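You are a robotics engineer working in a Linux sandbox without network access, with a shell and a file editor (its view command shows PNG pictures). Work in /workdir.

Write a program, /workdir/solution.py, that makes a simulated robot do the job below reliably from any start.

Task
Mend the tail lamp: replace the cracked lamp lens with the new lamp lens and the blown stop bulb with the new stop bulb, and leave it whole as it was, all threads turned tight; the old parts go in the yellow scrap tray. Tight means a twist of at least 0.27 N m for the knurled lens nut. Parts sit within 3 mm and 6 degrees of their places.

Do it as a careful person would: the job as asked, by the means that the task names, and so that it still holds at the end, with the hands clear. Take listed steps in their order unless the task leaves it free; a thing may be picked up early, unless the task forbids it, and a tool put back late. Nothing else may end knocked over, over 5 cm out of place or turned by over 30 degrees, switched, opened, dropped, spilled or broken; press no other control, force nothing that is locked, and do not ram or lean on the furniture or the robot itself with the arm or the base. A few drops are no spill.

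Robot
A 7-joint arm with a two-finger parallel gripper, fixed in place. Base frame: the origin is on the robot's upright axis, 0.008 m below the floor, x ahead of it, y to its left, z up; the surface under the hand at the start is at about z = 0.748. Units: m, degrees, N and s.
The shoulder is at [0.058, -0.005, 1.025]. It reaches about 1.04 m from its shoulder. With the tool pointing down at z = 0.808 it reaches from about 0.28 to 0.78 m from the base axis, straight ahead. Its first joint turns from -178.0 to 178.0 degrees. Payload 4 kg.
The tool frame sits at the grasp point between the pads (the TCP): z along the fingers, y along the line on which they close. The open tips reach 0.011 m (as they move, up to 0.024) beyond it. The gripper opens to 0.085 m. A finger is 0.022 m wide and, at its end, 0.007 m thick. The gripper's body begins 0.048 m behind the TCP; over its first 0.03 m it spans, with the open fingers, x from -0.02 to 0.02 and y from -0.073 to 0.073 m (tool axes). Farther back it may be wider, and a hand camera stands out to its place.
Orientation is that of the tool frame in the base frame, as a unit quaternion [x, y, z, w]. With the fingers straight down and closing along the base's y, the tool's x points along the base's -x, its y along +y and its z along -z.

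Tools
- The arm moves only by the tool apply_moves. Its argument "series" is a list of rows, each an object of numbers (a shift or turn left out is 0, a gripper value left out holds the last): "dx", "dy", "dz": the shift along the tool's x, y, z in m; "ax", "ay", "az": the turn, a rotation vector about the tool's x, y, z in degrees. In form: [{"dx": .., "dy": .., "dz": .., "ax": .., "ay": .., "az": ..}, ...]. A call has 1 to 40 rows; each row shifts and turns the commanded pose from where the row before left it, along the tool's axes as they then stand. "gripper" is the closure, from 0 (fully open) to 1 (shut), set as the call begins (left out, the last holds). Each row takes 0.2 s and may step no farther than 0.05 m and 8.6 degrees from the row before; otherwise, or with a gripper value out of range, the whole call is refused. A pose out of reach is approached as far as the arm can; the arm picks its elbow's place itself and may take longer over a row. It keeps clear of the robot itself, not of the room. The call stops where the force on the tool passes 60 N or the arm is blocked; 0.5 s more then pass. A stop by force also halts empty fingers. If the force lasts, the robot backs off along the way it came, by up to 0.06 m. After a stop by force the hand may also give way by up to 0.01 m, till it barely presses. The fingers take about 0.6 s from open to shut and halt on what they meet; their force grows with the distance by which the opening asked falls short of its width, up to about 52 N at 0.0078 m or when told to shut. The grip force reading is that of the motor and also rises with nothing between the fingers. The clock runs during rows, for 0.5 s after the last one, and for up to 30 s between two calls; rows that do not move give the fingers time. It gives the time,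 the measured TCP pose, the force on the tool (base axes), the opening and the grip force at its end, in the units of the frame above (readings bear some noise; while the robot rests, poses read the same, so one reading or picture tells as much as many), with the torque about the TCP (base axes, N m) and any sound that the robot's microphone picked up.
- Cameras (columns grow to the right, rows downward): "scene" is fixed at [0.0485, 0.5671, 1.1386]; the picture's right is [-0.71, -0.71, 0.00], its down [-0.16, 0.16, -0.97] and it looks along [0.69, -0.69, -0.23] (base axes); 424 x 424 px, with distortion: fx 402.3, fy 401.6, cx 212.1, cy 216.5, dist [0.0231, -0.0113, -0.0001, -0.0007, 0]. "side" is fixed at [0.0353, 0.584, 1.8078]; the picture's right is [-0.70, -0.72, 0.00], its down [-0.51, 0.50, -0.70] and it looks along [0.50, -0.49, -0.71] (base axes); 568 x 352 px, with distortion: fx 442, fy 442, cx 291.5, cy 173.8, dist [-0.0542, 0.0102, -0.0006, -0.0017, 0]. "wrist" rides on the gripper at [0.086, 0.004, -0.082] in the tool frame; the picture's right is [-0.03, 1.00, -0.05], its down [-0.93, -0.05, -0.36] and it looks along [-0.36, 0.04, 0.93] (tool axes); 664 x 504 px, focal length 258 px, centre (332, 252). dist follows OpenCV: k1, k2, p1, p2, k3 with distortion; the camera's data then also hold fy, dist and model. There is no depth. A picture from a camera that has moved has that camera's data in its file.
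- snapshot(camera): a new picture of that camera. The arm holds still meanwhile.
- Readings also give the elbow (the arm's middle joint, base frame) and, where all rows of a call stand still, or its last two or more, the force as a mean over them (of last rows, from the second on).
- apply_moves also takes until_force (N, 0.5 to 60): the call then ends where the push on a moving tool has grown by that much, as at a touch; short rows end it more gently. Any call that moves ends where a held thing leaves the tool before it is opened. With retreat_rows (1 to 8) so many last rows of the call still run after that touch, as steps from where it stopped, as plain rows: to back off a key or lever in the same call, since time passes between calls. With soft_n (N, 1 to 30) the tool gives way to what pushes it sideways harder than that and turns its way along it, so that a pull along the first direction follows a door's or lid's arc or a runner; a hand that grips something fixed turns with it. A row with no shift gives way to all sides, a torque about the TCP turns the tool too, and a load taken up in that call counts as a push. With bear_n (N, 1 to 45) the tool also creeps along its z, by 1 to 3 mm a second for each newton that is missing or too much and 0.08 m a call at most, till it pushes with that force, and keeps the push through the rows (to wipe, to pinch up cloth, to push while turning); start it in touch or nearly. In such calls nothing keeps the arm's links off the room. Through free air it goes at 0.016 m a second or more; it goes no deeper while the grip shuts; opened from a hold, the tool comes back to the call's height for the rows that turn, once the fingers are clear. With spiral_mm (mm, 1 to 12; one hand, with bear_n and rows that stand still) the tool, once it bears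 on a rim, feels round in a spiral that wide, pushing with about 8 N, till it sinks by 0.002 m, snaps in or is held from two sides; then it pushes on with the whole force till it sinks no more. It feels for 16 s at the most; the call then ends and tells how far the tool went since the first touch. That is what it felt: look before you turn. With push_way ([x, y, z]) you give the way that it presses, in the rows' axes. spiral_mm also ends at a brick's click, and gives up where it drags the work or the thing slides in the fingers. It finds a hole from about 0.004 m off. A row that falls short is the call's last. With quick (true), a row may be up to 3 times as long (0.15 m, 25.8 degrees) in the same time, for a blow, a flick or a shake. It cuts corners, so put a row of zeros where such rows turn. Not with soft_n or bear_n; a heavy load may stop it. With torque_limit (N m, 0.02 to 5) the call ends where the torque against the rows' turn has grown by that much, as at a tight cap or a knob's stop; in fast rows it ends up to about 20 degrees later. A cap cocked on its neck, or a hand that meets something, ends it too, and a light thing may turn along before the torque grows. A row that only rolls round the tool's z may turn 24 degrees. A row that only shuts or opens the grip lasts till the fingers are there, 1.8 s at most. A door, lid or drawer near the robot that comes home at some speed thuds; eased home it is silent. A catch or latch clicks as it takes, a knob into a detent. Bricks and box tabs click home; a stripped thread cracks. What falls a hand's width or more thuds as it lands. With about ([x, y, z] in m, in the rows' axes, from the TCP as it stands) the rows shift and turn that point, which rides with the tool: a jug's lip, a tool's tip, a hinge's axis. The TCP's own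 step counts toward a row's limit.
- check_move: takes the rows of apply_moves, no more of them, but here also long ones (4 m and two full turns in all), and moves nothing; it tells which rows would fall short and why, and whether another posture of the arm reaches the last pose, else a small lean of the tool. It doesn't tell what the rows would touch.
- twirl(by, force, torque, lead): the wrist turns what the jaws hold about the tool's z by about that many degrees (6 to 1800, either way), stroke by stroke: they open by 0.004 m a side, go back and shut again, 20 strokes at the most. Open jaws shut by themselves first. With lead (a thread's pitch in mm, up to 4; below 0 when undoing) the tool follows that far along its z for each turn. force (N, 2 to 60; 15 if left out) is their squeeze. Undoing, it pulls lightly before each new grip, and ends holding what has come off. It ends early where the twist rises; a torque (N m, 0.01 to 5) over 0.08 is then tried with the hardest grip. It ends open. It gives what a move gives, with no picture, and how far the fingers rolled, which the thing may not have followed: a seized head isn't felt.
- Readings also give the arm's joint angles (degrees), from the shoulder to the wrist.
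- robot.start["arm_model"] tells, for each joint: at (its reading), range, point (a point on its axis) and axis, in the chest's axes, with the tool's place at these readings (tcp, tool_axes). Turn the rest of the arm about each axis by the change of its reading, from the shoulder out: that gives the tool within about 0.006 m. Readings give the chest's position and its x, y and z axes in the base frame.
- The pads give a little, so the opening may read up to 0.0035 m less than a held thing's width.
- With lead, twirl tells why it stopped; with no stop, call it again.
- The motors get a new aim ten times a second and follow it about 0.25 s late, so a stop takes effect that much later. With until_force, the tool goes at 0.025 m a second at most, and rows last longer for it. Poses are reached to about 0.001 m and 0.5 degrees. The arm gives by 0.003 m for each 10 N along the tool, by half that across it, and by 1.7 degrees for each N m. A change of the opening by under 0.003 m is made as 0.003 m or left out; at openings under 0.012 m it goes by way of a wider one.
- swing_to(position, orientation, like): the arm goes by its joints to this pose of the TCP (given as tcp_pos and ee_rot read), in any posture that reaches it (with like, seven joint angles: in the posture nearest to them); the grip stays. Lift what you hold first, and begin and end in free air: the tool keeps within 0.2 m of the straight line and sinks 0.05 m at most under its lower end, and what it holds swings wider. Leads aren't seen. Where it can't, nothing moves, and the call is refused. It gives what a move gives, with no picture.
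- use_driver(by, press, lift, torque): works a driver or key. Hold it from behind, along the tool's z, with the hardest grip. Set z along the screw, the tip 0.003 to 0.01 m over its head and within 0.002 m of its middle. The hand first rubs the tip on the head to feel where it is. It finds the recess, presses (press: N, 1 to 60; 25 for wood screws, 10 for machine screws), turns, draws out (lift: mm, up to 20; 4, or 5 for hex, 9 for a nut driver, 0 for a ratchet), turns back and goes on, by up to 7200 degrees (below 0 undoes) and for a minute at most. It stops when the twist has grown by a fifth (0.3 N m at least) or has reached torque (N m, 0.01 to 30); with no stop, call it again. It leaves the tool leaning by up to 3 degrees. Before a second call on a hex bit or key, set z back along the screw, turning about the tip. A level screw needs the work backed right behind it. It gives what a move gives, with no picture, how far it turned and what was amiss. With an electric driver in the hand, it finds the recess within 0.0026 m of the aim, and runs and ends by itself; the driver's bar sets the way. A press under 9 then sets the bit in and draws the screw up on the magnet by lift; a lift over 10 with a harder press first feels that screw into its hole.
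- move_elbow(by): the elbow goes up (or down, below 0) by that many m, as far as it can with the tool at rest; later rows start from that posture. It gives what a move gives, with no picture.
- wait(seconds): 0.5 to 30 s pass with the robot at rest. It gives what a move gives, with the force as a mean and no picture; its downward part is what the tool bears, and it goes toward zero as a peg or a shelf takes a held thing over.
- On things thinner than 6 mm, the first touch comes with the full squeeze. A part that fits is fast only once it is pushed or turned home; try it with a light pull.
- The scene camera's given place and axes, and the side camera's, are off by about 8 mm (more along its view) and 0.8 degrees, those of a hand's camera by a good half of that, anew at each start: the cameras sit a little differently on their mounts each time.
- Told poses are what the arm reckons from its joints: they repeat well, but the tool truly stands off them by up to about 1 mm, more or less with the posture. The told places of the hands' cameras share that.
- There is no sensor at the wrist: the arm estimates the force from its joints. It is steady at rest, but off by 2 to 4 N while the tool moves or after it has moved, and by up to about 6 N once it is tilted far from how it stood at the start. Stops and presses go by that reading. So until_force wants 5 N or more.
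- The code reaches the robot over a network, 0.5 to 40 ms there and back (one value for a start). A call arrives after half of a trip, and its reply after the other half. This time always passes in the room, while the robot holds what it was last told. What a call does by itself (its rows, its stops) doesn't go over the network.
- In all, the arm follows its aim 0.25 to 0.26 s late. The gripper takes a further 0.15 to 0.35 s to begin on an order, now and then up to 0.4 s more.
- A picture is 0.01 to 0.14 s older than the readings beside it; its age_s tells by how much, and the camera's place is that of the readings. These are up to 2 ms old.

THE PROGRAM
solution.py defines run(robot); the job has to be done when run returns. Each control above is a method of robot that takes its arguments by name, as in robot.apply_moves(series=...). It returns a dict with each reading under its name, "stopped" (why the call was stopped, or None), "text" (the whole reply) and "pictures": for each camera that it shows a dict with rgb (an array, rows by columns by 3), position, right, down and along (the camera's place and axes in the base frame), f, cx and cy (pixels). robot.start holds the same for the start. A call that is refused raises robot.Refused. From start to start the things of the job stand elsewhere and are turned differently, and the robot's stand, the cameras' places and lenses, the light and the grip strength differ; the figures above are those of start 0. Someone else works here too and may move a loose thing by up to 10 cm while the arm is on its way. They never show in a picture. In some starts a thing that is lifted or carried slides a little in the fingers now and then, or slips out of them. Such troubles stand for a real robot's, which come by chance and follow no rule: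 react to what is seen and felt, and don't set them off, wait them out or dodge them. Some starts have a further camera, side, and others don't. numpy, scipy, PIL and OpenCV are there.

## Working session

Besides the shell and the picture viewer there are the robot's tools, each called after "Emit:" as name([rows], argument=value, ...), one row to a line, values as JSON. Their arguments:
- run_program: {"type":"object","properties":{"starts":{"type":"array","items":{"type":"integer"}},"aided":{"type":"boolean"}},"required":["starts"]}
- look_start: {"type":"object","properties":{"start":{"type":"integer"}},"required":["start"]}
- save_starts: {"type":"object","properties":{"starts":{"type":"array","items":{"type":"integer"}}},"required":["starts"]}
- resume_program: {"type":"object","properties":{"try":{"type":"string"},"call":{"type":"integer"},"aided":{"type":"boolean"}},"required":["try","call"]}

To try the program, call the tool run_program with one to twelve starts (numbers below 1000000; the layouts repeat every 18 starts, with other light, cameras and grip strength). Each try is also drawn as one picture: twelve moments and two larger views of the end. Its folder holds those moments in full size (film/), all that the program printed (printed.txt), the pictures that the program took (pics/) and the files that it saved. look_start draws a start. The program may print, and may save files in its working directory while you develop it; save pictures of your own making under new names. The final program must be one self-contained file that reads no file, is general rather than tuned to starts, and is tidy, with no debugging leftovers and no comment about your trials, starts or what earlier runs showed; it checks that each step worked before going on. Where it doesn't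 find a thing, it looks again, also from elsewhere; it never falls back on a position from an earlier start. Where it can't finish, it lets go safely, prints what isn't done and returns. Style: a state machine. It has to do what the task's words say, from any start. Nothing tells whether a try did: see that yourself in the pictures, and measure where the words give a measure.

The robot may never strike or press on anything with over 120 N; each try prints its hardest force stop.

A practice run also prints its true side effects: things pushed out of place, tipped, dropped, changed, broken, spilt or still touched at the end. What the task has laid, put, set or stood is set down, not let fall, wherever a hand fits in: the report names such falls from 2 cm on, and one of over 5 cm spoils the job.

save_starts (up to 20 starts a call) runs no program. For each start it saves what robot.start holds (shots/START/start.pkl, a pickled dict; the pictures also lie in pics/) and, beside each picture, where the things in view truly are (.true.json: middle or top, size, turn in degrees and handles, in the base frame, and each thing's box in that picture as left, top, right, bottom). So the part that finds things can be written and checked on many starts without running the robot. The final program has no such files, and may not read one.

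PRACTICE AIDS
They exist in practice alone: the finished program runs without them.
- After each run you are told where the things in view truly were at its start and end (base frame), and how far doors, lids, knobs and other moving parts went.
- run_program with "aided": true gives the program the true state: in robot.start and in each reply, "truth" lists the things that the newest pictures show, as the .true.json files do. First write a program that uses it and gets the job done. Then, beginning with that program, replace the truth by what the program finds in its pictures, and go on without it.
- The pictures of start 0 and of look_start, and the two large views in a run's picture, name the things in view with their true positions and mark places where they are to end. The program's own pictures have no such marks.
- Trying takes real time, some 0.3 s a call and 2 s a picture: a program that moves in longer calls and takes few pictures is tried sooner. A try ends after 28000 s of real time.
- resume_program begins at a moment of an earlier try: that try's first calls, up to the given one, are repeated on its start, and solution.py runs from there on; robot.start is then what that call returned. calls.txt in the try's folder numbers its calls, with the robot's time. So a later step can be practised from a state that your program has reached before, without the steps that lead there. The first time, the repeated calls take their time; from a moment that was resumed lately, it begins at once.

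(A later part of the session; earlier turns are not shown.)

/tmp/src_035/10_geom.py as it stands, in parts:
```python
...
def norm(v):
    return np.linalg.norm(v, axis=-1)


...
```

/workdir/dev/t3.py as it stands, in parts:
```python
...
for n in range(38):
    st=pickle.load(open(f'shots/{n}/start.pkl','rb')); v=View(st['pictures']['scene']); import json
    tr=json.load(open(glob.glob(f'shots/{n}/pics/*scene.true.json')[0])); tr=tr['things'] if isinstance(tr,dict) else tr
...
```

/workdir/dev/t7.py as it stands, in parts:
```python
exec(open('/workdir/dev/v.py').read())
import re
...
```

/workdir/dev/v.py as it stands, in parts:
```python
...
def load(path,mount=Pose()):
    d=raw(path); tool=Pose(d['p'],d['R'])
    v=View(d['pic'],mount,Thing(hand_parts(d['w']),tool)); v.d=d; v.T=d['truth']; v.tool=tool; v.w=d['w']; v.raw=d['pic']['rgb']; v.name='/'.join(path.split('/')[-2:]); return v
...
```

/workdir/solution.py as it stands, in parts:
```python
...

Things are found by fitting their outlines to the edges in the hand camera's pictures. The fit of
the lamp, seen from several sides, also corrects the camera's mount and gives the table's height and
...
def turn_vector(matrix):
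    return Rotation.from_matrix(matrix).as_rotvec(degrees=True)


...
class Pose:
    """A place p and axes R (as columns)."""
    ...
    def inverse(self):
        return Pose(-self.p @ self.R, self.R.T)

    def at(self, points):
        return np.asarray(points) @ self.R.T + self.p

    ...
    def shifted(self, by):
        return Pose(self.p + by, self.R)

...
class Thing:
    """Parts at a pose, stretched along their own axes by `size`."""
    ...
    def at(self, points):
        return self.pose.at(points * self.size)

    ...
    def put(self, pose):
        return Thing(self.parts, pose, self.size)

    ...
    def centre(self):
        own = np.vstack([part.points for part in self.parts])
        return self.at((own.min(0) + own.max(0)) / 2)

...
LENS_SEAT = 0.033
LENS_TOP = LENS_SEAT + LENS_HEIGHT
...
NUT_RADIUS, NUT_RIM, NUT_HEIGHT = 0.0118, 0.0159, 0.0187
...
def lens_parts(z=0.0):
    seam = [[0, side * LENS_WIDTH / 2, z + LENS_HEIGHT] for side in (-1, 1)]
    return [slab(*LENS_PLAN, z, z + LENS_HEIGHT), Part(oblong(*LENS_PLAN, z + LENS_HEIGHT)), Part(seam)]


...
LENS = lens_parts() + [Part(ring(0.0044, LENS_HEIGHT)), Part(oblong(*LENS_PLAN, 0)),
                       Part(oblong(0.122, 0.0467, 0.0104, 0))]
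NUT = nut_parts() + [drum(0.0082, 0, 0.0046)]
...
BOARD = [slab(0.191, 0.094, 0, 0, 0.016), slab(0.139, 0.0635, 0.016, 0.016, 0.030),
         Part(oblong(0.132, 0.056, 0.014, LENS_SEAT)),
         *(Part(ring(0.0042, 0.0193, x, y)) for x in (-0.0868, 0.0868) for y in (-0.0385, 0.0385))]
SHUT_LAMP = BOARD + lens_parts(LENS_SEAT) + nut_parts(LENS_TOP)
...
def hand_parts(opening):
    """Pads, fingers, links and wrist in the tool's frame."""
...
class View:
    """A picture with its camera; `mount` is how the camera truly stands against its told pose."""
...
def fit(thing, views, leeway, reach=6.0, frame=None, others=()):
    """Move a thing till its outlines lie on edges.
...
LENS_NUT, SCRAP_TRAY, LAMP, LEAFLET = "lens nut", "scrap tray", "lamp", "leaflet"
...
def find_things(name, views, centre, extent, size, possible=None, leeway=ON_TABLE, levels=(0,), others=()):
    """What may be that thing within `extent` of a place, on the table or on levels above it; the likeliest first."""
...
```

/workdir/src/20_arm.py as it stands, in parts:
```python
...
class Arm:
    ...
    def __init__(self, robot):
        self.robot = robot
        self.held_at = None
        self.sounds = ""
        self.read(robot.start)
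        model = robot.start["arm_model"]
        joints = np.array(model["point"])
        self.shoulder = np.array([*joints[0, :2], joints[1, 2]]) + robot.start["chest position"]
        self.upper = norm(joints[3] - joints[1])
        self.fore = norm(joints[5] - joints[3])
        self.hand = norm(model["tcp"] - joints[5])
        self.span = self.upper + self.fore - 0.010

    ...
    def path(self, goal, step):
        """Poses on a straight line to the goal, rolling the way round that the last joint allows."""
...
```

```bash
cd /workdir && cat > dev/chk.py <<'EOF'
import sys,json,pickle,numpy as np,cv2
sys.path.insert(0,'/workdir')
from solution import *
np.set_printoptions(precision=2,suppress=True,linewidth=200)
st=pickle.load(open('shots/2000/start.pkl','rb'))
from scipy.spatial.transform import Rotation as Rot
tool0=Pose(st['tcp_pos'],Rot.from_quat(st['ee_rot']).as_matrix())
def told(p): return Pose(p['position'],np.array([p[a] for a in('right','down','along')]).T)
cam=tool0.inverse()*told(st['pictures']['wrist'])
def V(n,mount=Pose(),w=0.085):
    p=json.load(open(f'runs/036_start2000/pics/{n:03d}_wrist.json')); p['rgb']=cv2.imread(f'runs/036_start2000/pics/{n:03d}_wrist.png')[...,::-1]
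    v=View(p,mount,Thing(hand_parts(w),told(p)*cam.inverse())); v.age=p['age_s']; return v
ov=[V(n) for n in(5,7,9)]
lamp=find_things(LAMP,ov,np.array([0.55,0.42,0.745]),0.5,1.0,leeway=[0.01,0.01,0.01,0,0,8])[0]
views=[V(n) for n in(12,14,17)]
leeway = [0.01, 0.01, 0.015, 0, 0, 4, 0.04, 0, 0, 0, 0.005, 0.005, 0.007, 0.6, 0.6, 0.6]
top = Thing(lens_parts(LENS_SEAT)[1:], lamp.pose, 1.0)
tops = [top.put(top.pose.shifted(lift * Z)) for lift in (-0.015, 0, 0.015)]
top, mount = max((fit(top, views + ov, leeway, 14) for top in tops), key=lambda got: got[0].support)
views+=[V(n) for n in(19,22,24)]
for v in views+ov: v.camera=v.camera*mount
lamp,rest=fit(Thing(SHUT_LAMP,top.pose,top.size),views,leeway,4)
M=mount*rest
print('lamp',lamp.pose.p*1000,lamp.size,lamp.support,M.p*1000,turn_vector(M.R),lamp.at(Z*(LENS_TOP+NUT_HEIGHT/2))*1000)
for v in views:
    v.camera=v.told*M; s,m=fit(lamp,[v],[0]*13+[1,1,1],4); print(' view',v.age,turn_vector(m.R),round(s.support,2))
seat=Pose(lamp.at(LENS_SEAT*Z),lamp.pose.R)
if __name__=='__main__':
  for ns in((321,323,325),(360,362,365),(398,400,403),(524,526,528),(717,719,721)):
    vs=[V(n,M,0.07 if ns[0]<500 else 0.045) for n in ns]
    for parts,pose in((LENS,seat),(BOARD,lamp.pose))+(((NUT,Pose(lamp.at(LENS_TOP*Z))),) if ns[0]>500 else ()):
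        part=Thing(parts,pose,lamp.size)
        s,_=fit(part,vs,[0.002]*3+[1]*3,4,Pose(part.centre()),[Thing(LENS,seat,lamp.size)] if parts is BOARD else ())
        print(ns,len(parts),(s.centre()-part.centre())*1000,turn_vector(s.pose.R@pose.R.T),round(s.support,2))
    for v in vs:
        s,m=fit(Thing(BOARD+lens_parts(LENS_SEAT),lamp.pose,lamp.size),[v],[0]*13+[1,1,1],6); print('   view',v.age,turn_vector(m.R),round(s.support,2))
EOF
python3 dev/chk.py; sed -n '/^class Arm/,$p' src/20_arm.py
```

```text
lamp [560.56 456.9  744.81] [0.99 0.99 0.99] 0.6083391678382932 [5.32 6.73 2.1 ] [ 0.17  0.49 -0.49] [560.56 456.9  837.5 ]
 view 0.117 [-0.   -0.09 -0.04] 0.74
 view 0.093 [-0.02  0.1   0.17] 0.79
 view 0.111 [-0.73 -0.12 -0.05] 0.69
 view 0.114 [-0.19  0.09  0.07] 0.77
 view 0.119 [ 0.07 -0.03 -0.01] 0.68
 view 0.092 [0.31 0.19 0.01] 0.76
(321, 323, 325) 6 [ 1.84  0.31 -2.57] [ 0.63 -1.97  0.17] 0.78
(321, 323, 325) 7 [ 0.31  0.03 -1.05] [-0.57 -0.46  0.13] 0.69
   view 0.108 [-0.6  0.  -0.2] 0.7
   view 0.109 [-0.14 -0.16 -0.05] 0.58
   view 0.119 [-0.27 -0.28  0.22] 0.69
(360, 362, 365) 6 [ 1.9   0.37 -3.05] [ 0.57 -1.58  0.19] 0.73
(360, 362, 365) 7 [ 0.25 -0.03 -0.72] [-0.29 -0.6   0.15] 0.66
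   view 0.111 [-0.49  0.05 -0.08] 0.66
   view 0.112 [-0.55 -0.22  0.46] 0.64
   view 0.122 [-0.27 -0.18  0.21] 0.68
(398, 400, 403) 6 [ 0.77  0.25 -2.1 ] [ 1.56 -2.23  0.11] 0.7
(398, 400, 403) 7 [ 0.46 -0.43 -0.48] [-0.37 -0.89  0.12] 0.68
   view 0.121 [-0.71 -0.16  0.12] 0.78
   view 0.121 [-0.03 -0.12 -0.26] 0.69
   view 0.114 [-0.37  0.02 -0.02] 0.7
(524, 526, 528) 6 [-0.16 -1.01 -2.65] [-1.62  0.27  0.16] 0.68
(524, 526, 528) 7 [ 0.4  -0.24 -0.38] [-0.77 -0.94  0.24] 0.69
(524, 526, 528) 3 [ 0.89 -0.84 -2.88] [-0.37 -0.2  -0.06] 0.78
   view 0.122 [-0.26 -0.04 -0.06] 0.73
   view 0.123 [-0.08 -0.18 -0.06] 0.68
   view 0.099 [-0.58 -0.19  0.1 ] 0.79
(717, 719, 721) 6 [-1.04  0.04 -2.66] [-1.34 -0.05  0.03] 0.68
(717, 719, 721) 7 [-0.24  0.26 -0.66] [ 0.22 -0.36  0.1 ] 0.7
(717, 719, 721) 3 [-0.46  0.4  -1.92] [-0.22  0.14  0.  ] 0.66
   view 0.094 [-0.35  0.02 -0.01] 0.71
   view 0.095 [-0.1   0.12 -0.1 ] 0.69
   view 0.105 [-0.59 -0.14  0.01] 0.79
class Arm:
    """Moves in the base frame, on top of the robot's relative rows."""

    def __init__(self, robot):
        self.robot = robot
        self.held_at = None
        self.sounds = ""
        self.read(robot.start)
        model = robot.start["arm_model"]
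        joints = np.array(model["point"])
        self.shoulder = np.array([*joints[0, :2], joints[1, 2]]) + robot.start["chest position"]
        self.upper = norm(joints[3] - joints[1])
        self.fore = norm(joints[5] - joints[3])
        self.hand = norm(model["tcp"] - joints[5])
        self.span = self.upper + self.fore - 0.010

    def read(self, reply):
        self.pose = Pose(reply["tcp_pos"], Rotation.from_quat(reply["ee_rot"]).as_matrix())
        self.force = np.array(reply.get("mean force", reply["force"]), float)
        self.twist = -float(np.dot(reply["ft_torque"], self.pose.z))
        self.opening = reply["grip_width"]
        self.squeeze = reply["grasp_force"]
        self.joints = np.array(reply["joint angles"], float)
        self.stopped = reply["stopped"]
        self.sounds += "".join(line for line in reply["text"].splitlines() if line.startswith("heard"))

    def posture(self, pose):
        """The joint angles for a tool pose, with the elbow up."""
        v = pose.p - self.hand * pose.z - self.shoulder
        a, b, d = self.upper, self.fore, norm(v)
        bend = np.degrees(np.arccos(np.clip((d * d - a * a - b * b) / (2 * a * b), -1, 1)))
        lean = angle_between(Z, v) - np.degrees(np.arccos(np.clip((a * a + d * d - b * b) / (2 * a * d), -1, 1)))
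        m = (turn(bearing(v) * Z) @ turn((lean + bend) * Y)).T @ pose.R
        return np.array([bearing(v), lean, 0.0, bend, -bearing(m[:, 2]), angle_between(Z, m[:, 2]),
                         wrap(180 - bearing([-m[2, 0], m[2, 1]]))])

    def ease(self, pose):
        """Degrees left to the nearest joint limit or straight wrist."""
        q = self.posture(pose)
        return min(140 - q[3], 150 - abs(q[4]), q[5] - 20, 113 - q[5], 168 - abs(q[6]))

    def lean_needed(self, pose):
        """The rotation vector that leans the tool just enough for the arm to reach its place."""
        out = pose.p - self.shoulder
        d = norm(out)
        widest = np.degrees(np.arccos(np.clip((d * d + self.hand ** 2 - self.span ** 2) / (2 * d * self.hand), -1, 1)))
        return unit(np.cross(pose.z, out)) * max(0.0, angle_between(pose.z, out) - widest)

    def within_reach(self, pose):
        return pose.turned(self.lean_needed(pose))

    def path(self, goal, step):
        """Poses on a straight line to the goal, rolling the way round that the last joint allows."""
        start = self.pose
        tip = swing(start.z, goal.z)
        roll = bearing(((turn(tip) @ start.R).T @ goal.R)[:, 0])
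        if self.joints[5] > 0:
            roll += 360 * np.round((self.joints[6] - self.posture(goal)[6] - roll) / 360)
        count = max(1, int(np.ceil(max(norm(goal.p - start.p) / step, np.hypot(norm(tip), roll) / 8.0))))
        while True:
            poses = [start] + [
                self.within_reach(Pose(start.p + s * (goal.p - start.p), turn(s * tip) @ start.R @ turn(s * roll * Z)))
                for s in np.arange(1, count + 1) / count]
            if all(norm(turn_vector(a.R.T @ b.R)) < 8.5 for a, b in itertools.pairwise(poses)):
                return poses
            count += 1

    def send(self, steps, **options):
        """Run rows given as (shift, turn) in the tool's axes; tells whether they were stopped."""
        rows = [dict(zip(("dx", "dy", "dz", "ax", "ay", "az"), map(float, (*shift, *by)))) for shift, by in steps]
        for first in range(0, len(rows), 40):
            self.read(self.robot.apply_moves(series=rows[first:first + 40], **options))
            if self.held_at and (self.opening < self.held_at - 0.003 or "left the tool" in str(self.stopped)):
                self.held_at = None
                raise Dropped("it slipped out of the fingers")
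            if self.stopped:
                break
        return bool(self.stopped)

    def move(self, goal, step=0.04, **options):
        steps = [a.inverse() * b for a, b in itertools.pairwise(self.path(goal, step))]
        return self.send([(s.p, turn_vector(s.R)) for s in steps], **options)

    def go(self, goal, step=0.04):
        if self.move(goal, step):
            raise Setback(f"the arm was stopped: {self.stopped}")

    def check_arrival(self, goal, tolerance):
        if norm(goal.p - self.pose.p) > tolerance:
            raise Setback("the arm has fallen short of its aim")

    def settle(self, goal, tolerance=0.0006):
        """Go to a pose and take out what the joints' friction leaves over."""
        goal = self.within_reach(goal)
        for _ in range(4):
            shift, by = goal.p - self.pose.p, turn_vector(goal.R @ self.pose.R.T)
            if norm(shift) < tolerance and norm(by) < 900 * tolerance:
                break
            share = 1.0 if norm(shift) > 0.002 or norm(by) > 2 else 0.7
            self.go(self.pose.shifted(share * shift).turned(share * by), 0.02)
        self.check_arrival(goal, 0.006)

    def rise(self, height, step=0.02):
        self.go(self.pose.shifted(height * Z), step)

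    def touch_down(self, height, slack, beyond=0.012):
        """Sink till something is met; tells whether that was no more than `slack` above the height."""
        for _ in range(2):
            self.move(self.pose.at_height(height - beyond), 0.004, until_force=6)
            if self.pose.p[2] < height + slack:
                return True
        return False

    def roll(self, angle, feed=0.0, pace=24.0, **options):
        count = int(np.ceil(abs(angle) / pace)) or 1
        return self.send([(feed / count * Z, angle / count * Z)] * count, **options)

    def rest(self, rows=1, **options):
        self.send([(np.zeros(3), np.zeros(3))] * rows, **options)

    def grip(self, opening):
        self.held_at = None
        self.rest(gripper=float(np.clip(1 - opening / FULL_OPENING, 0, 1)))

    def take(self, width, force=None):
        """Grip a thing: moderately, or as hard as the gripper can without passing that force."""
        self.grip(0 if force else width - 0.006)
        found = self.opening
        if not -0.0025 - 0.045 * width < found - width < 0.2 * width:
            self.grip(max(width, found) + 0.012)
            raise Setback(f"the fingers closed to {found:.4f} m on a thing {width:.4f} m wide")
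        if force and self.squeeze > force:
            self.grip(found - 0.0045)
        self.held_at = min(self.opening, width - 0.0005)

    def raise_elbow(self):
        if abs(self.joints[2]) > 30:
            self.read(self.robot.move_elbow(by=0.15))

    def is_wound_up(self, elbow=75):
        """Whether the arm has left the posture that it is planned for, or has its elbow so far round."""
        q = self.joints
        return q[1] < 0 or abs(q[2]) > elbow or abs(q[4]) > 160 or q[5] < 0 or abs(q[6]) > 173

    def unwind(self, goal):
        """Go to a pose; an arm that is wound up is brought there by its joints."""
        for offset in (0 * Z, 0.05 * Z, 0.06 * goal.y, -0.06 * goal.y, -0.08 * goal.x):
            if not self.is_wound_up(45):
                break
            via = goal.shifted(offset)
            try:
                self.read(self.robot.swing_to(position=via.p.tolist(), like=self.posture(via).tolist(),
                                              orientation=Rotation.from_matrix(via.R).as_quat().tolist()))
            except self.robot.Refused:
                continue
        self.go(goal)
```

```bash
cd /workdir && python3 -c "
import json
for t in json.load(open('shots/2000/pics/000_side.true.json')):
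    print({k:v for k,v in t.items() if k!='box'})
" 2>&1 | cut -c1-260; for f in runs/0{2,3}*_start*/log.txt; do echo -n "$(dirname $f | cut -d/ -f2) "; grep -h " LAMP" $f | head -1 | sed 's/.*LAMP//'; done | grep '\[' | tail -70
```

```text
Traceback (most recent call last):
  File "<string>", line 4, in <module>
    print({k:v for k,v in t.items() if k!='box'})
                          ^^^^^^^
AttributeError: 'str' object has no attribute 'items'
020_start44  [ 0.9 -0.2 -0.7] 1.034 0.7358 [-4.3 -0.9 -4.3] [ 0.32 -0.09 -0.03]
020_start45  [ 0.   1.  -0.6] 1.011 0.7331 [-3.  -3.7  2. ] [ 0.74  0.16 -0.2 ]
020_start46  [ 0.3 -1.1  0.5] 0.977 0.7443 [-0.3  3.2 10.3] [0.7  0.17 0.12]
020_start47  [-0.6 -0.6 -1.4] 1.013 0.7279 [-1.   2.6 -6.1] [-0.3  -0.01  0.09]
020_start48  [ 0.9 -0.8 -0.9] 0.986 0.746 [-3.7  2.4 -0.4] [ 0.46  0.23 -0.45]
020_start49  [ 0.4 -0.  -0.8] 0.999 0.746 [ 2.2 -1.3 -1. ] [ 0.01  0.1  -0.1 ]
020_start50  [ 0.9 -0.3 -0.6] 1.012 0.733 [1.6 3.4 6.4] [ 0.16 -0.1   0.13]
020_start51  [-0.6  0.8 -0.6] 1.009 0.7322 [5.3 2.1 1.8] [-0.21 -0.42  0.36]
020_start52  [ 0.1 -0.4  0.2] 0.979 0.7487 [-0.3  0.6 -0.5] [ 0.32 -0.18 -0.04]
020_start53  [-0.1  0.2 -0.1] 1.017 0.7309 [-0.1 -4.   2.8] [-0.15 -0.18  0.06]
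020_start54  [ 0.4 -0.7 -0.4] 0.988 0.7475 [-0.8 -5.1 11.8] [ 0.27 -0.09 -0.14]
020_start55  [ 0.1  0.  -0.7] 0.964 0.7463 [-4.2  1.5  3.1] [-0.23  0.35 -0.59]
022_start39  [-0.9  0.1 -0.2] 0.97 0.7303 [ 0.6 -1.3  2.2] [-0.15  0.52 -0.64]
022_start48  [ 0.9 -1.1 -0.9] 0.982 0.7464 [-3.7  1.6  0.4] [ 0.28  0.24 -0.41]
023_start56  [-0.   0.2 -3.1] 0.947 0.7415 [-4.9 -2.5 -1.9] [ 0.24 -0.08  0.34]
023_start57  [-0.5  0.5 -0.9] 0.97 0.7296 [-1.2 -0.9  2. ] [-0.39  0.17 -0.19]
023_start58  [-0.6 -0.1 -1.4] 1.012 0.7461 [-1.4 -0.6 -2.1] [ 0.13 -0.03  0.53]
023_start59  [ 0.2  0.4 -1. ] 1.002 0.7405 [ 1.9 -5.2  6.1] [ 0.63 -0.38 -0.46]
024_start56  [ 0.3  0.5 -0.3] 0.97 0.7422 [-5.5 -1.3 -8.7] [ 0.34  0.2  -0.35]
024_start57  [-0.6  0.7 -0.7] 0.972 0.7296 [-1.3 -0.5  1.4] [-0.35  0.21 -0.27]
024_start58  [-0.3  0.3 -0.4] 0.999 0.7483 [-2.5  0.2 -1.1] [ 0.38  0.26 -0.08]
024_start60  [ 0.6 -0.4 -0.6] 1.017 0.7345 [-4.  -5.  -1.2] [ 0.11  0.28 -0.3 ]
025_start58  [-0.3 -0.5 -1.4] 1.003 0.747 [-1.5  0.  -0.5] [ 0.38 -0.03  0.52]
025_start60  [ 0.4 -0.4 -0.9] 1.014 0.7345 [-4.1 -5.  -0.6] [ 0.19  0.25 -0.23]
025_start61  [-0.  -0.9 -0.2] 1.011 0.7364 [ 1.1  1.7 -1. ] [ 0.01 -0.28  0.44]
025_start62  [0.8 0.3 0.7] 1.036 0.7369 [ 1.4 -4.1 -7.9] [ 0.41 -0.04  0.15]
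025_start63  [-0.  -0.3  0.3] 1.006 0.7344 [-2.9  2.9  0.6] [-0.04 -0.3  -0.48]
025_start64  [ 0.1  0.6 -1.3] 0.97 0.7432 [-1.2  0.   1.7] [ 0.2   0.21 -0.48]
026_start58  [-0.2 -0.  -0.7] 1.016 0.7465 [-0.7 -0.4 -3.4] [ 0.17 -0.22  0.89]
026_start60  [ 0.4 -0.3 -0.1] 1.018 0.7349 [-4.1 -4.7 -2. ] [ 0.15  0.32 -0.25]
026_start61  [-0.1 -1.1  0.6] 1.025 0.736 [ 1.   2.  -3.7] [ 0.07 -0.2   0.18]
026_start62  [0.8 0.4 0.6] 1.034 0.7371 [ 1.  -4.2 -7.3] [ 0.41  0.07 -0.06]
026_start63  [-0.  -0.3  0. ] 1.004 0.7343 [-2.9  2.6  1. ] [-0.08 -0.29 -0.37]
026_start64  [ 0.3  0.6 -1.1] 0.973 0.743 [-1.4 -0.   1.3] [ 0.23  0.31 -0.7 ]
027_start65  [ 0.5 -0.1 -1.5] 1.001 0.7291 [-7.2 -4.9  7.3] [ 0.24 -0.13  1.13]
027_start66  [ 0.1  0.3 -0. ] 0.996 0.746 [-3.9 -4.2 -5. ] [-0.35  0.29  0.38]
027_start67  [-0.9 -0.5 -0.3] 0.992 0.747 [0.7 3.4 4. ] [0.67 0.34 0.36]
027_start68  [-0.   0.4  0. ] 1.013 0.7335 [ 2.7 -0.6 -2.2] [-0.61 -0.11  0.42]
027_start69  [-0.2 -0.2 -0.8] 1.013 0.7317 [-6.9 -2.1  2.3] [ 0.   -0.08 -0.2 ]
027_start70  [-2.4  0.3 -1.1] 0.981 0.7473 [-0.6 -5.3 -4.7] [ 0.03  0.37 -0.28]
027_start71  [ 0.1 -0.  -0.4] 1.009 0.7314 [-0.8 -4.6 -8.2] [-0.06  0.    0.24]
027_start72  [-0.7 -0.6 -0.7] 0.981 0.7477 [-1.  -1.6  4. ] [ 0.17  0.57 -0.7 ]
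027_start73  [ 0.   0.3 -1.1] 0.964 0.746 [-7.8 -2.9  8.9] [-0.49  0.12 -0.09]
027_start74  [ 0.2 -0.3 -0.9] 0.963 0.7423 [ 0.5 -2.1 -2.4] [0.08 0.23 0.15]
027_start75  [-0.2  0.7 -1.6] 0.971 0.7287 [-5.7 -3.  -1.1] [-0.16  0.14 -0.21]
027_start76  [ 0.6  1.  -0. ] 0.997 0.7489 [ 4.2  0.6 -4. ] [0.17 0.25 0.25]
032_start63  [-0.  -0.1  0.2] 1.007 0.7342 [-3.   2.7  0.4] [-0.12 -0.26 -0.47]
032_start64  [ 0.1  0.6 -0.6] 0.976 0.7433 [-1.1  0.4  0.2] [ 0.24  0.16 -0.41]
032_start69  [-0.3 -0.1 -0.7] 1.014 0.7317 [-7.1 -1.9  2. ] [ 0.04 -0.01 -0.3 ]
032_start72  [-0.7 -0.5 -0.8] 0.986 0.7472 [-0.8 -1.7  3.4] [ 0.17  0.53 -0.69]
```

Emit:
save_starts(starts=[2001,2002,2003,2004,2005,2006,2007,2008,2009,2010,2011])

```text
shots/2001: start.pkl, pics/000_scene.true.json, pics/000_wrist.true.json, pics/000_side.true.json
shots/2002: start.pkl, pics/000_scene.true.json, pics/000_wrist.true.json, pics/000_side.true.json
shots/2003: start.pkl, pics/000_scene.true.json, pics/000_wrist.true.json, pics/000_side.true.json
shots/2004: start.pkl, pics/000_scene.true.json, pics/000_wrist.true.json, pics/000_side.true.json
shots/2005: start.pkl, pics/000_scene.true.json, pics/000_wrist.true.json, pics/000_side.true.json
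shots/2006: start.pkl, pics/000_scene.true.json, pics/000_wrist.true.json, pics/000_side.true.json
shots/2007: start.pkl, pics/000_scene.true.json, pics/000_wrist.true.json, pics/000_side.true.json
shots/2008: start.pkl, pics/000_scene.true.json, pics/000_wrist.true.json, pics/000_side.true.json
shots/2009: start.pkl, pics/000_scene.true.json, pics/000_wrist.true.json, pics/000_side.true.json
shots/2010: start.pkl, pics/000_scene.true.json, pics/000_wrist.true.json, pics/000_side.true.json
shots/2011: start.pkl, pics/000_scene.true.json, pics/000_wrist.true.json, pics/000_side.true.json
```

```bash
cd /workdir && nproc; head -c 900 shots/2000/pics/000_side.true.json; echo; cat >> dev/chk2.py <<'EOF'
import sys; sys.path.insert(0,'dev')
from chk import *
print('top',top.pose.p*1000,top.size,top.support,mount.p*1000,turn_vector(mount.R))
for v in views+ov: v.camera=v.told*M
l=lamp; MM=M
for k in range(4):
    l,r=fit(l,views,leeway,4); MM=MM*r
    for v in views+ov: v.camera=v.told*MM
    print(k,l.pose.p*1000,l.size[0].round(3),round(l.support,3),MM.p*1000,turn_vector(MM.R),l.at(Z*(LENS_TOP+NUT_HEIGHT/2))*1000)
EOF
python3 dev/chk2.py
```

```text
2
{"time_s": 0.0, "things": [{"name": "new lamp lens", "centre": [0.391, 0.265, 0.768], "size": [0.122, 0.05, 0.049], "yaw": -51.0, "tilt": 0, "foot_top_z": [0.743, 0.792], "box": [303, 231, 348, 273]}, {"name": "new stop bulb", "centre": [0.659, 0.249, 0.753], "size": [0.023, 0.023, 0.037], "yaw": -26.0, "tilt": 81, "foot_top_z": [0.737, 0.77], "box": [331, 180, 340, 189]}, {"name": "knurled lens nut", "centre": [0.561, 0.457, 0.833], "size": [0.023, 0.023, 0.018], "yaw": -41.0, "tilt": 0, "foot_top_z": [0.824, 0.842], "box": [259, 179, 268, 187]}, {"name": "cracked lamp lens", "centre": [0.561, 0.457, 0.799], "size": [0.122,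 0.05, 0.049], "yaw": -41.0, "tilt": 0, "foot_top_z": [0.775, 0.824], "box": [243, 172, 284, 210]}, {"name": "yellow scrap tray", "top": [0.771, 0.28, 0.748], "size": [0.199, 0.157], "yaw": -57.0}]}
lamp [560.56 456.9  744.81] [0.99 0.99 0.99] 0.6083391678382932 [5.32 6.73 2.1 ] [ 0.17  0.49 -0.49] [560.56 456.9  837.5 ]
 view 0.117 [-0.   -0.09 -0.04] 0.74
 view 0.093 [-0.02  0.1   0.17] 0.79
 view 0.111 [-0.73 -0.12 -0.05] 0.69
 view 0.114 [-0.19  0.09  0.07] 0.77
 view 0.119 [ 0.07 -0.03 -0.01] 0.68
 view 0.092 [0.31 0.19 0.01] 0.76
top [556.   463.65 752.58] [0.99 0.99 0.99] 0.5150917036905293 [5.59 3.   0.74] [ 0.15 -0.34 -1.09]
0 [561.23 456.31 743.89] 0.971 0.663 [6.52 6.42 8.81] [0.25 0.02 0.17] [561.23 456.31 834.56]
1 [561.19 456.3  743.95] 0.971 0.664 [6.82 6.46 8.88] [ 0.25 -0.08  0.27] [561.19 456.3  834.58]
2 [561.19 456.29 743.95] 0.971 0.663 [6.89 6.47 8.86] [ 0.25 -0.1   0.28] [561.19 456.29 834.58]
3 [561.19 456.3  743.95] 0.971 0.664 [6.86 6.47 8.87] [ 0.25 -0.09  0.28] [561.19 456.3  834.58]
```

```bash
cd /workdir && cat > dev/chk3.py <<'EOF'
import sys,json,pickle,glob,os,re,numpy as np,cv2
os.environ['OMP_NUM_THREADS']='1'
sys.path.insert(0,'/workdir')
from solution import *
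from multiprocessing import Pool
np.set_printoptions(precision=1,suppress=True,linewidth=200)
from scipy.spatial.transform import Rotation as Rot
def told(p): return Pose(p['position'],np.array([p[a] for a in('right','down','along')]).T)
def one(d):
    n=d.split('start')[1]
    if os.path.exists(d+'/x_001.pkl'):
        x=pickle.load(open(d+'/x_001.pkl','rb')); cam=Pose(x['p'],x['R']).inverse()*told(x['pic']); T=x['truth']
    else:
        st=pickle.load(open(f'shots/{n}/start.pkl','rb')); cam=Pose(st['tcp_pos'],Rot.from_quat(st['ee_rot']).as_matrix()).inverse()*told(st['pictures']['wrist'])
        T={t['name']:t for f in glob.glob(f'shots/{n}/pics/*.true.json') for t in json.load(open(f))['things']}
    fs=sorted(glob.glob(d+'/pics/*_wrist.json'))[1:11]
    def V(f):
        p=json.load(open(f)); p['rgb']=cv2.imread(f[:-4]+'png')[...,::-1]
        return View(p,Pose(),Thing(hand_parts(0.085),told(p)*cam.inverse()))
    vs=[V(f) for f in fs]; k=0
    while vs[k].hand.pose.p[2]>1.03: k+=1
    ov,views,close=vs[:k],vs[k:k+3],vs[k+3:k+6]
    nut=np.array(T['knurled lens nut']['centre'])
    lamp=find_things(LAMP,ov,np.array([*nut[:2],0.745]),0.1,1.0,leeway=[0.01,0.01,0.01,0,0,8])[0]
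    leeway = [0.01, 0.01, 0.015, 0, 0, 4, 0.04, 0, 0, 0, 0.005, 0.005, 0.007, 0.6, 0.6, 0.6]
    top = Thing(lens_parts(LENS_SEAT)[1:], lamp.pose, 1.0)
    tops = [top.put(top.pose.shifted(lift * Z)) for lift in (-0.015, 0, 0.015)]
    top, M = max((fit(top, views + ov, leeway, 14) for top in tops), key=lambda got: got[0].support)
    views+=close; l=Thing(SHUT_LAMP,top.pose,top.size)
    err=lambda l:(l.at(Z*(LENS_TOP+NUT_HEIGHT/2))-nut)*1000
    out=[np.append(err(top),top.support*100)]
    for reach in (4,4,4):
        for v in views: v.camera=v.told*M
        l,r=fit(l,views,leeway,reach); M=M*r
        out.append(np.append(err(l),l.support*100))
    return d,np.array(out)
if __name__=='__main__':
    ds=[d for r in('024','025','026','027','032','036') for d in sorted(glob.glob(f'runs/{r}_start*'))]
    with Pool(2) as p: R=p.map(one,ds)
    for d,o in R: print(d[5:],*o)
    A=np.array([o for d,o in R]); print('rms',np.sqrt((A[...,:3]**2).mean(0)).round(2).tolist()); print('max',np.abs(A[...,:3]).max(0).tolist())
EOF
OMP_NUM_THREADS=1 timeout 560 python3 dev/chk3.py | cut -c1-130
```

```text
024_start56 [ 0.4  0.4 -0.1 69.8] [ 0.3  0.5 -0.3 74.5] [ 0.3  0.5 -0.2 74.5] [ 0.3  0.5 -0.2 74.6]
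024_start57 [-0.3  0.5 -0.6 76.6] [-0.6  0.7 -0.7 82.3] [-0.6  0.7 -0.7 82.2] [-0.6  0.7 -0.7 82.1]
024_start58 [ 0.1  1.1 -0.5 80.7] [-0.3  0.3 -0.4 75.3] [-0.3  0.3 -0.4 75.5] [-0.3  0.3 -0.5 75.5]
024_start60 [ 0.9 -0.3 -0.2 74.3] [ 0.6 -0.4 -0.6 76.4] [ 0.6 -0.4 -0.6 76.5] [ 0.6 -0.4 -0.6 76.5]
025_start58 [-0.6 -0.4 -1.  79. ] [-0.3 -0.5 -1.4 79.7] [-0.3 -0.5 -1.4 79.8] [-0.3 -0.5 -1.4 79.8]
025_start60 [ 1.  -0.4 -0.4 72.9] [ 0.4 -0.4 -0.9 74.5] [ 0.4 -0.4 -0.9 74.5] [ 0.4 -0.4 -0.9 74.4]
025_start61 [-0.1 -0.9  1.2 75.4] [-0.  -0.9 -0.2 83.5] [-0.  -0.9 -0.2 83.4] [-0.  -0.9 -0.2 83.3]
025_start62 [ 0.9  0.3  1.  75.4] [ 0.8  0.3  0.7 77.2] [ 0.8  0.3  0.7 77.2] [ 0.8  0.3  0.7 77.2]
025_start63 [-0.1 -0.3  0.4 76.1] [-0.  -0.3  0.3 77.5] [-0.  -0.3  0.2 77.6] [-0.  -0.3  0.2 77.7]
025_start64 [ 0.   0.4 -0.6 76.6] [ 0.1  0.6 -1.3 79.4] [ 0.1  0.6 -1.2 79.4] [ 0.1  0.6 -1.3 79.4]
026_start58 [ 0.2 -0.2 -1.6 77.2] [-0.2 -0.  -0.7 76. ] [-0.2 -0.  -0.7 75.9] [-0.2 -0.  -0.7 75.9]
026_start60 [ 0.4 -0.3  0.2 77.6] [ 0.4 -0.3 -0.1 81. ] [ 0.4 -0.3 -0.1 80.9] [ 0.4 -0.3 -0.1 80.9]
026_start61 [-0.1 -1.4  0.9 75.5] [-0.1 -1.1  0.6 82.1] [-0.1 -1.1  0.7 82.2] [-0.1 -1.1  0.6 82.1]
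026_start62 [ 0.8  0.2  1.2 76. ] [ 0.8  0.4  0.6 77.7] [ 0.8  0.4  0.6 77.6] [ 0.8  0.4  0.6 77.6]
026_start63 [ 0.1 -0.2  0.  76. ] [-0.  -0.3  0.  77.6] [-0.  -0.3  0.  77.8] [-0.  -0.3  0.  77.8]
026_start64 [ 0.2  0.5 -0.8 74.9] [ 0.3  0.6 -1.1 74.5] [ 0.3  0.6 -1.2 74.5] [ 0.3  0.6 -1.2 74.6]
027_start65 [ 0.8 -0.  -1.1 75.8] [ 0.5 -0.1 -1.5 73.3] [ 0.5 -0.1 -1.5 73.3] [ 0.5 -0.1 -1.5 73.4]
027_start66 [ 0.2  0.7  0.1 71.2] [ 0.1  0.3 -0.  71.9] [ 0.1  0.3 -0.  72. ] [ 0.1  0.3 -0.  71.9]
027_start67 [-0.9 -0.6 -0.2 76.5] [-0.9 -0.5 -0.3 76.5] [-0.9 -0.5 -0.3 76.6] [-0.9 -0.5 -0.3 76.5]
027_start68 [ 0.3  0.4 -0.  75.4] [-0.   0.4  0.  77.1] [-0.   0.4  0.  77.3] [-0.   0.4  0.  77.2]
027_start69 [-0.3 -0.3 -0.6 78.1] [-0.2 -0.2 -0.8 79.4] [-0.2 -0.2 -0.8 79.4] [-0.2 -0.2 -0.8 79.4]
027_start70 [-2.3  0.2 -0.7 77.3] [-2.4  0.3 -1.1 80.1] [-2.4  0.3 -1.1 80.4] [-2.4  0.3 -1.1 80.4]
027_start71 [-0.  -0.2  0.1 76.7] [ 0.1 -0.  -0.4 80.2] [ 0.1 -0.  -0.4 80.3] [ 0.1 -0.  -0.4 80.3]
027_start72 [-0.6 -0.7 -0.5 77.1] [-0.7 -0.6 -0.7 76.9] [-0.7 -0.6 -0.7 76.9] [-0.7 -0.6 -0.7 77. ]
027_start73 [ 0.   0.2 -0.8 78.8] [ 0.   0.3 -1.1 81.6] [ 0.   0.3 -1.1 81.7] [ 0.   0.3 -1.1 81.6]
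027_start74 [-0.  -0.4 -0.5 75.4] [ 0.2 -0.3 -0.9 78. ] [ 0.2 -0.3 -0.9 77.9] [ 0.2 -0.3 -0.9 77.9]
027_start75 [-0.1  0.6 -1.4 75.2] [-0.2  0.7 -1.6 80.1] [-0.2  0.7 -1.6 80.2] [-0.2  0.7 -1.6 80.1]
027_start76 [ 0.7  1.   0.3 78.8] [ 0.6  1.  -0.  81.5] [ 0.6  1.  -0.  81.6] [ 0.6  1.  -0.  81.6]
032_start63 [ 0.1 -0.3  0.1 75.5] [-0.  -0.1  0.2 78. ] [-0.  -0.1  0.2 77.9] [-0.  -0.1  0.2 77.8]
032_start64 [ 0.3  0.6 -0.7 77.3] [ 0.1  0.6 -0.6 80.7] [ 0.1  0.6 -0.6 80.7] [ 0.1  0.6 -0.6 80.7]
032_start69 [-0.2 -0.2 -0.7 79.1] [-0.3 -0.1 -0.7 80.4] [-0.3 -0.1 -0.7 80.2] [-0.3 -0.1 -0.7 80.3]
032_start72 [-0.6 -0.4 -0.9 77. ] [-0.7 -0.5 -0.8 76.6] [-0.7 -0.5 -0.8 76.7] [-0.7 -0.5 -0.8 76.7]
036_start2000 [-5.   6.7 12.2 51.7] [-0.5 -0.1  4.6 60.2] [ 0.2 -0.7  1.6 66.3] [ 0.2 -0.7  1.6 66.5]
036_start2001 [-1.  -0.6 -1.4 71.9] [-1.3 -0.1 -2.8 74.8] [-1.3 -0.1 -2.9 74.8] [-1.3 -0.1 -2.9 74.8]
036_start2002 [ 0.1  0.7  0.3 73.1] [ 0.1  0.7 -0.1 72.8] [ 0.   0.7 -0.1 72.7] [ 0.   0.7 -0.1 72.7]
036_start2003 [-0.5  0.4 -0.1 80.7] [-0.4  0.5 -0.5 82.1] [-0.4  0.5 -0.5 82.1] [-0.4  0.5 -0.5 82.1]
036_start2004 [-0.   0.   0.1 74.6] [-0.2  0.1 -0.1 78. ] [-0.2  0.1 -0.1 78.1] [-0.2  0.1 -0.1 78.1]
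036_start2005 [ 0.5 -0.6  1.  77.7] [ 0.6 -0.5  0.7 83.1] [ 0.6 -0.5  0.7 83.2] [ 0.6 -0.5  0.7 83.1]
036_start2006 [-0.1  0.1  0.1 79.5] [-0.   0.1 -0.1 79.9] [-0.   0.1 -0.1 80. ] [-0.   0.1 -0.1 80. ]
036_start2007 [ 0.2  0.3  0.7 77. ] [ 0.1  0.8  0.2 76.7] [ 0.1  0.8  0.2 76.8] [ 0.1  0.8  0.2 76.8]
036_start2008 [ 0.3 -0.5  1.4 69.3] [ 0.3 -0.4 -0.1 71.6] [ 0.3 -0.4 -0.1 71.6] [ 0.3 -0.4 -0.1 71.7]
036_start2009 [-0.2 -0.1  0.4 73. ] [-0.3  0.1  0.3 75.5] [-0.3  0.1  0.3 75.5] [-0.3  0.1  0.3 75.5]
036_start2010 [ 0.2 -1.  -0.8 77.4] [ 0.1 -1.1 -1.  77.8] [ 0.1 -1.1 -1.  77.7] [ 0.1 -1.1 -1.  77.7]
036_start2011 [-0.4 -0.9  0.3 74.7] [-0.4 -0.9  0.3 78. ] [-0.4 -0.9  0.3 78.3] [-0.4 -0.9  0.3 78.2]
rms [[0.94, 1.14, 1.98], [0.57, 0.52, 1.07], [0.57, 0.53, 0.86], [0.57, 0.53, 0.86]]
max [[4.967342155617671, 6.667743035573159, 12.199845877021609], [2.4256804712535773, 1.1269286807140677, 4.621787646947206], [2.4
```

```bash
cd /workdir && cat > dev/chk4.py <<'EOF'
import sys; sys.path.insert(0,'dev')
from chk3 import *
def load(d):
    n=d.split('start')[1]
    if os.path.exists(d+'/x_001.pkl'):
        x=pickle.load(open(d+'/x_001.pkl','rb')); cam=Pose(x['p'],x['R']).inverse()*told(x['pic']); T=x['truth']
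    else:
        st=pickle.load(open(f'shots/{n}/start.pkl','rb')); cam=Pose(st['tcp_pos'],Rot.from_quat(st['ee_rot']).as_matrix()).inverse()*told(st['pictures']['wrist'])
        T={t['name']:t for f in glob.glob(f'shots/{n}/pics/*.true.json') for t in json.load(open(f))['things']}
    fs=sorted(glob.glob(d+'/pics/*_wrist.json'))[1:11]
    def V(f):
        p=json.load(open(f)); p['rgb']=cv2.imread(f[:-4]+'png')[...,::-1]
        return View(p,Pose(),Thing(hand_parts(0.085),told(p)*cam.inverse()))
    vs=[V(f) for f in fs]; k=0
    while vs[k].hand.pose.p[2]>1.03: k+=1
    return vs[:k],vs[k:k+3],vs[k+3:k+6],np.array(T['knurled lens nut']['centre'])
leeway = [0.01, 0.01, 0.015, 0, 0, 4, 0.04, 0, 0, 0, 0.005, 0.005, 0.007, 0.6, 0.6, 0.6]
def passes(t,views,reaches,M=Pose()):
    for reach in reaches:
        for v in views: v.camera=v.told*M
        t,r=fit(t,views,leeway,reach); M=M*r
    return t,M
def one(d):
    ov,views,close,nut=load(d)
    err=lambda l:np.append((l.at(Z*(LENS_TOP+NUT_HEIGHT/2))-nut)*1000,100*l.support)
    lamp=find_things(LAMP,ov,np.array([*nut[:2],0.745]),0.1,1.0,leeway=[0.01,0.01,0.01,0,0,8])[0]
    top = Thing(lens_parts(LENS_SEAT)[1:], lamp.pose, 1.0)
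    s=f'{d[5:]} first {err(lamp)}'
    for reaches in((14,),(14,14),(24,),(24,8)):
        got=[passes(top.put(top.pose.shifted(lift*Z)),views+ov,reaches)[0] for lift in(-0.015,0,0.015)]
        s+=f' |{reaches}'+' '.join(f'{norm(err(g)[:3]):.0f}' for g in got)
    return s
if __name__=='__main__':
    ds=[d for r in('036','027') for d in sorted(glob.glob(f'runs/{r}_start*'))]
    with Pool(2) as p:
        for s in p.imap(one,ds): print(s,flush=True)
EOF
OMP_NUM_THREADS=1 timeout 560 python3 dev/chk4.py | cut -c1-150
```

```text
036_start2000 first [-0.4 12.4  6.6 40.9] |(14,)14 15 22 |(14, 14)15 14 22 |(24,)2 11 15 |(24, 8)1 10 14
036_start2001 first [-0.5 -2.8 -5.3 69.4] |(14,)18 2 2 |(14, 14)18 2 2 |(24,)18 2 2 |(24, 8)19 2 2
036_start2002 first [ 0.9 -1.5  7.2 69.7] |(14,)1 1 18 |(14, 14)1 1 12 |(24,)1 1 14 |(24, 8)1 1 14
036_start2003 first [ 0.4  3.   1.3 74.6] |(14,)1 1 14 |(14, 14)1 1 14 |(24,)1 1 10 |(24, 8)1 1 9
036_start2004 first [-2.3 -1.9 -4.6 55.1] |(14,)13 0 0 |(14, 14)14 0 0 |(24,)14 0 0 |(24, 8)14 0 0
036_start2005 first [-7.2 -3.2  4.  67.2] |(14,)18 1 1 |(14, 14)18 1 1 |(24,)12 1 1 |(24, 8)12 1 1
036_start2006 first [ 1.8  0.7 16.3 55.7] |(14,)0 19 24 |(14, 14)0 19 24 |(24,)0 19 24 |(24, 8)0 19 24
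036_start2007 first [ 7.1 -0.  -1.  55.9] |(14,)1 1 13 |(14, 14)1 1 14 |(24,)1 1 13 |(24, 8)1 1 13
036_start2008 first [-1.7  2.2 -6.4 53.7] |(14,)22 1 1 |(14, 14)22 1 1 |(24,)22 1 1 |(24, 8)22 1 1
036_start2009 first [ 4.4  1.7 -1.6 71.9] |(14,)0 0 12 |(14, 14)0 0 9 |(24,)0 0 0 |(24, 8)0 0 0
036_start2010 first [ 1.6 -2.7  1.6 58.8] |(14,)1 1 11 |(14, 14)1 1 1 |(24,)1 1 1 |(24, 8)1 1 1
036_start2011 first [ 9.1  0.2 -2.5 71.8] |(14,)16 1 10 |(14, 14)8 1 9 |(24,)10 1 14 |(24, 8)8 1 14
027_start65 first [-3.6 -8.7  7.5 51.8] |(14,)1 1 12 |(14, 14)1 1 1 |(24,)1 1 1 |(24, 8)1 1 1
027_start66 first [-0.4 -0.8 -6.  65.1] |(14,)16 1 1 |(14, 14)15 1 1 |(24,)23 1 1 |(24, 8)23 1 1
027_start67 first [ 2.1  2.3  2.7 72.2] |(14,)1 1 10 |(14, 14)1 1 10 |(24,)1 1 10 |(24, 8)1 1 10
027_start68 first [ 2.2  3.9 -2.6 69.6] |(14,)1 1 1 |(14, 14)1 1 1 |(24,)1 1 1 |(24, 8)1 1 1
027_start69 first [-1.3 -7.   2.6 77.5] |(14,)16 1 1 |(14, 14)15 1 1 |(24,)15 1 1 |(24, 8)15 1 1
027_start70 first [ -4.4  -3.  -12.9  62.3] |(14,)23 20 2 |(14, 14)22 22 2 |(24,)22 20 2 |(24, 8)22 21 2
027_start71 first [-2.2 -0.9 -7.  72.1] |(14,)22 0 0 |(14, 14)22 0 0 |(24,)22 0 0 |(24, 8)22 0 0
027_start72 first [-4.9  1.   4.2 44.6] |(14,)1 1 8 |(14, 14)1 1 1 |(24,)1 1 1 |(24, 8)1 1 1
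027_start73 first [-1.4 -4.4  2.6 59.3] |(14,)1 1 5 |(14, 14)1 1 1 |(24,)1 1 1 |(24, 8)1 1 1
027_start74 first [-3.5  2.6 -6.  62.1] |(14,)22 1 1 |(14, 14)22 1 1 |(24,)19 1 1 |(24, 8)23 1 1
027_start75 first [-2.4 -3.3 -4.2 61.6] |(14,)24 1 1 |(14, 14)23 2 2 |(24,)21 2 1 |(24, 8)21 1 1
027_start76 first [ 1.3  8.  -5.1 70.3] |(14,)18 1 11 |(14, 14)20 1 10 |(24,)12 1 11 |(24, 8)12 1 10
```

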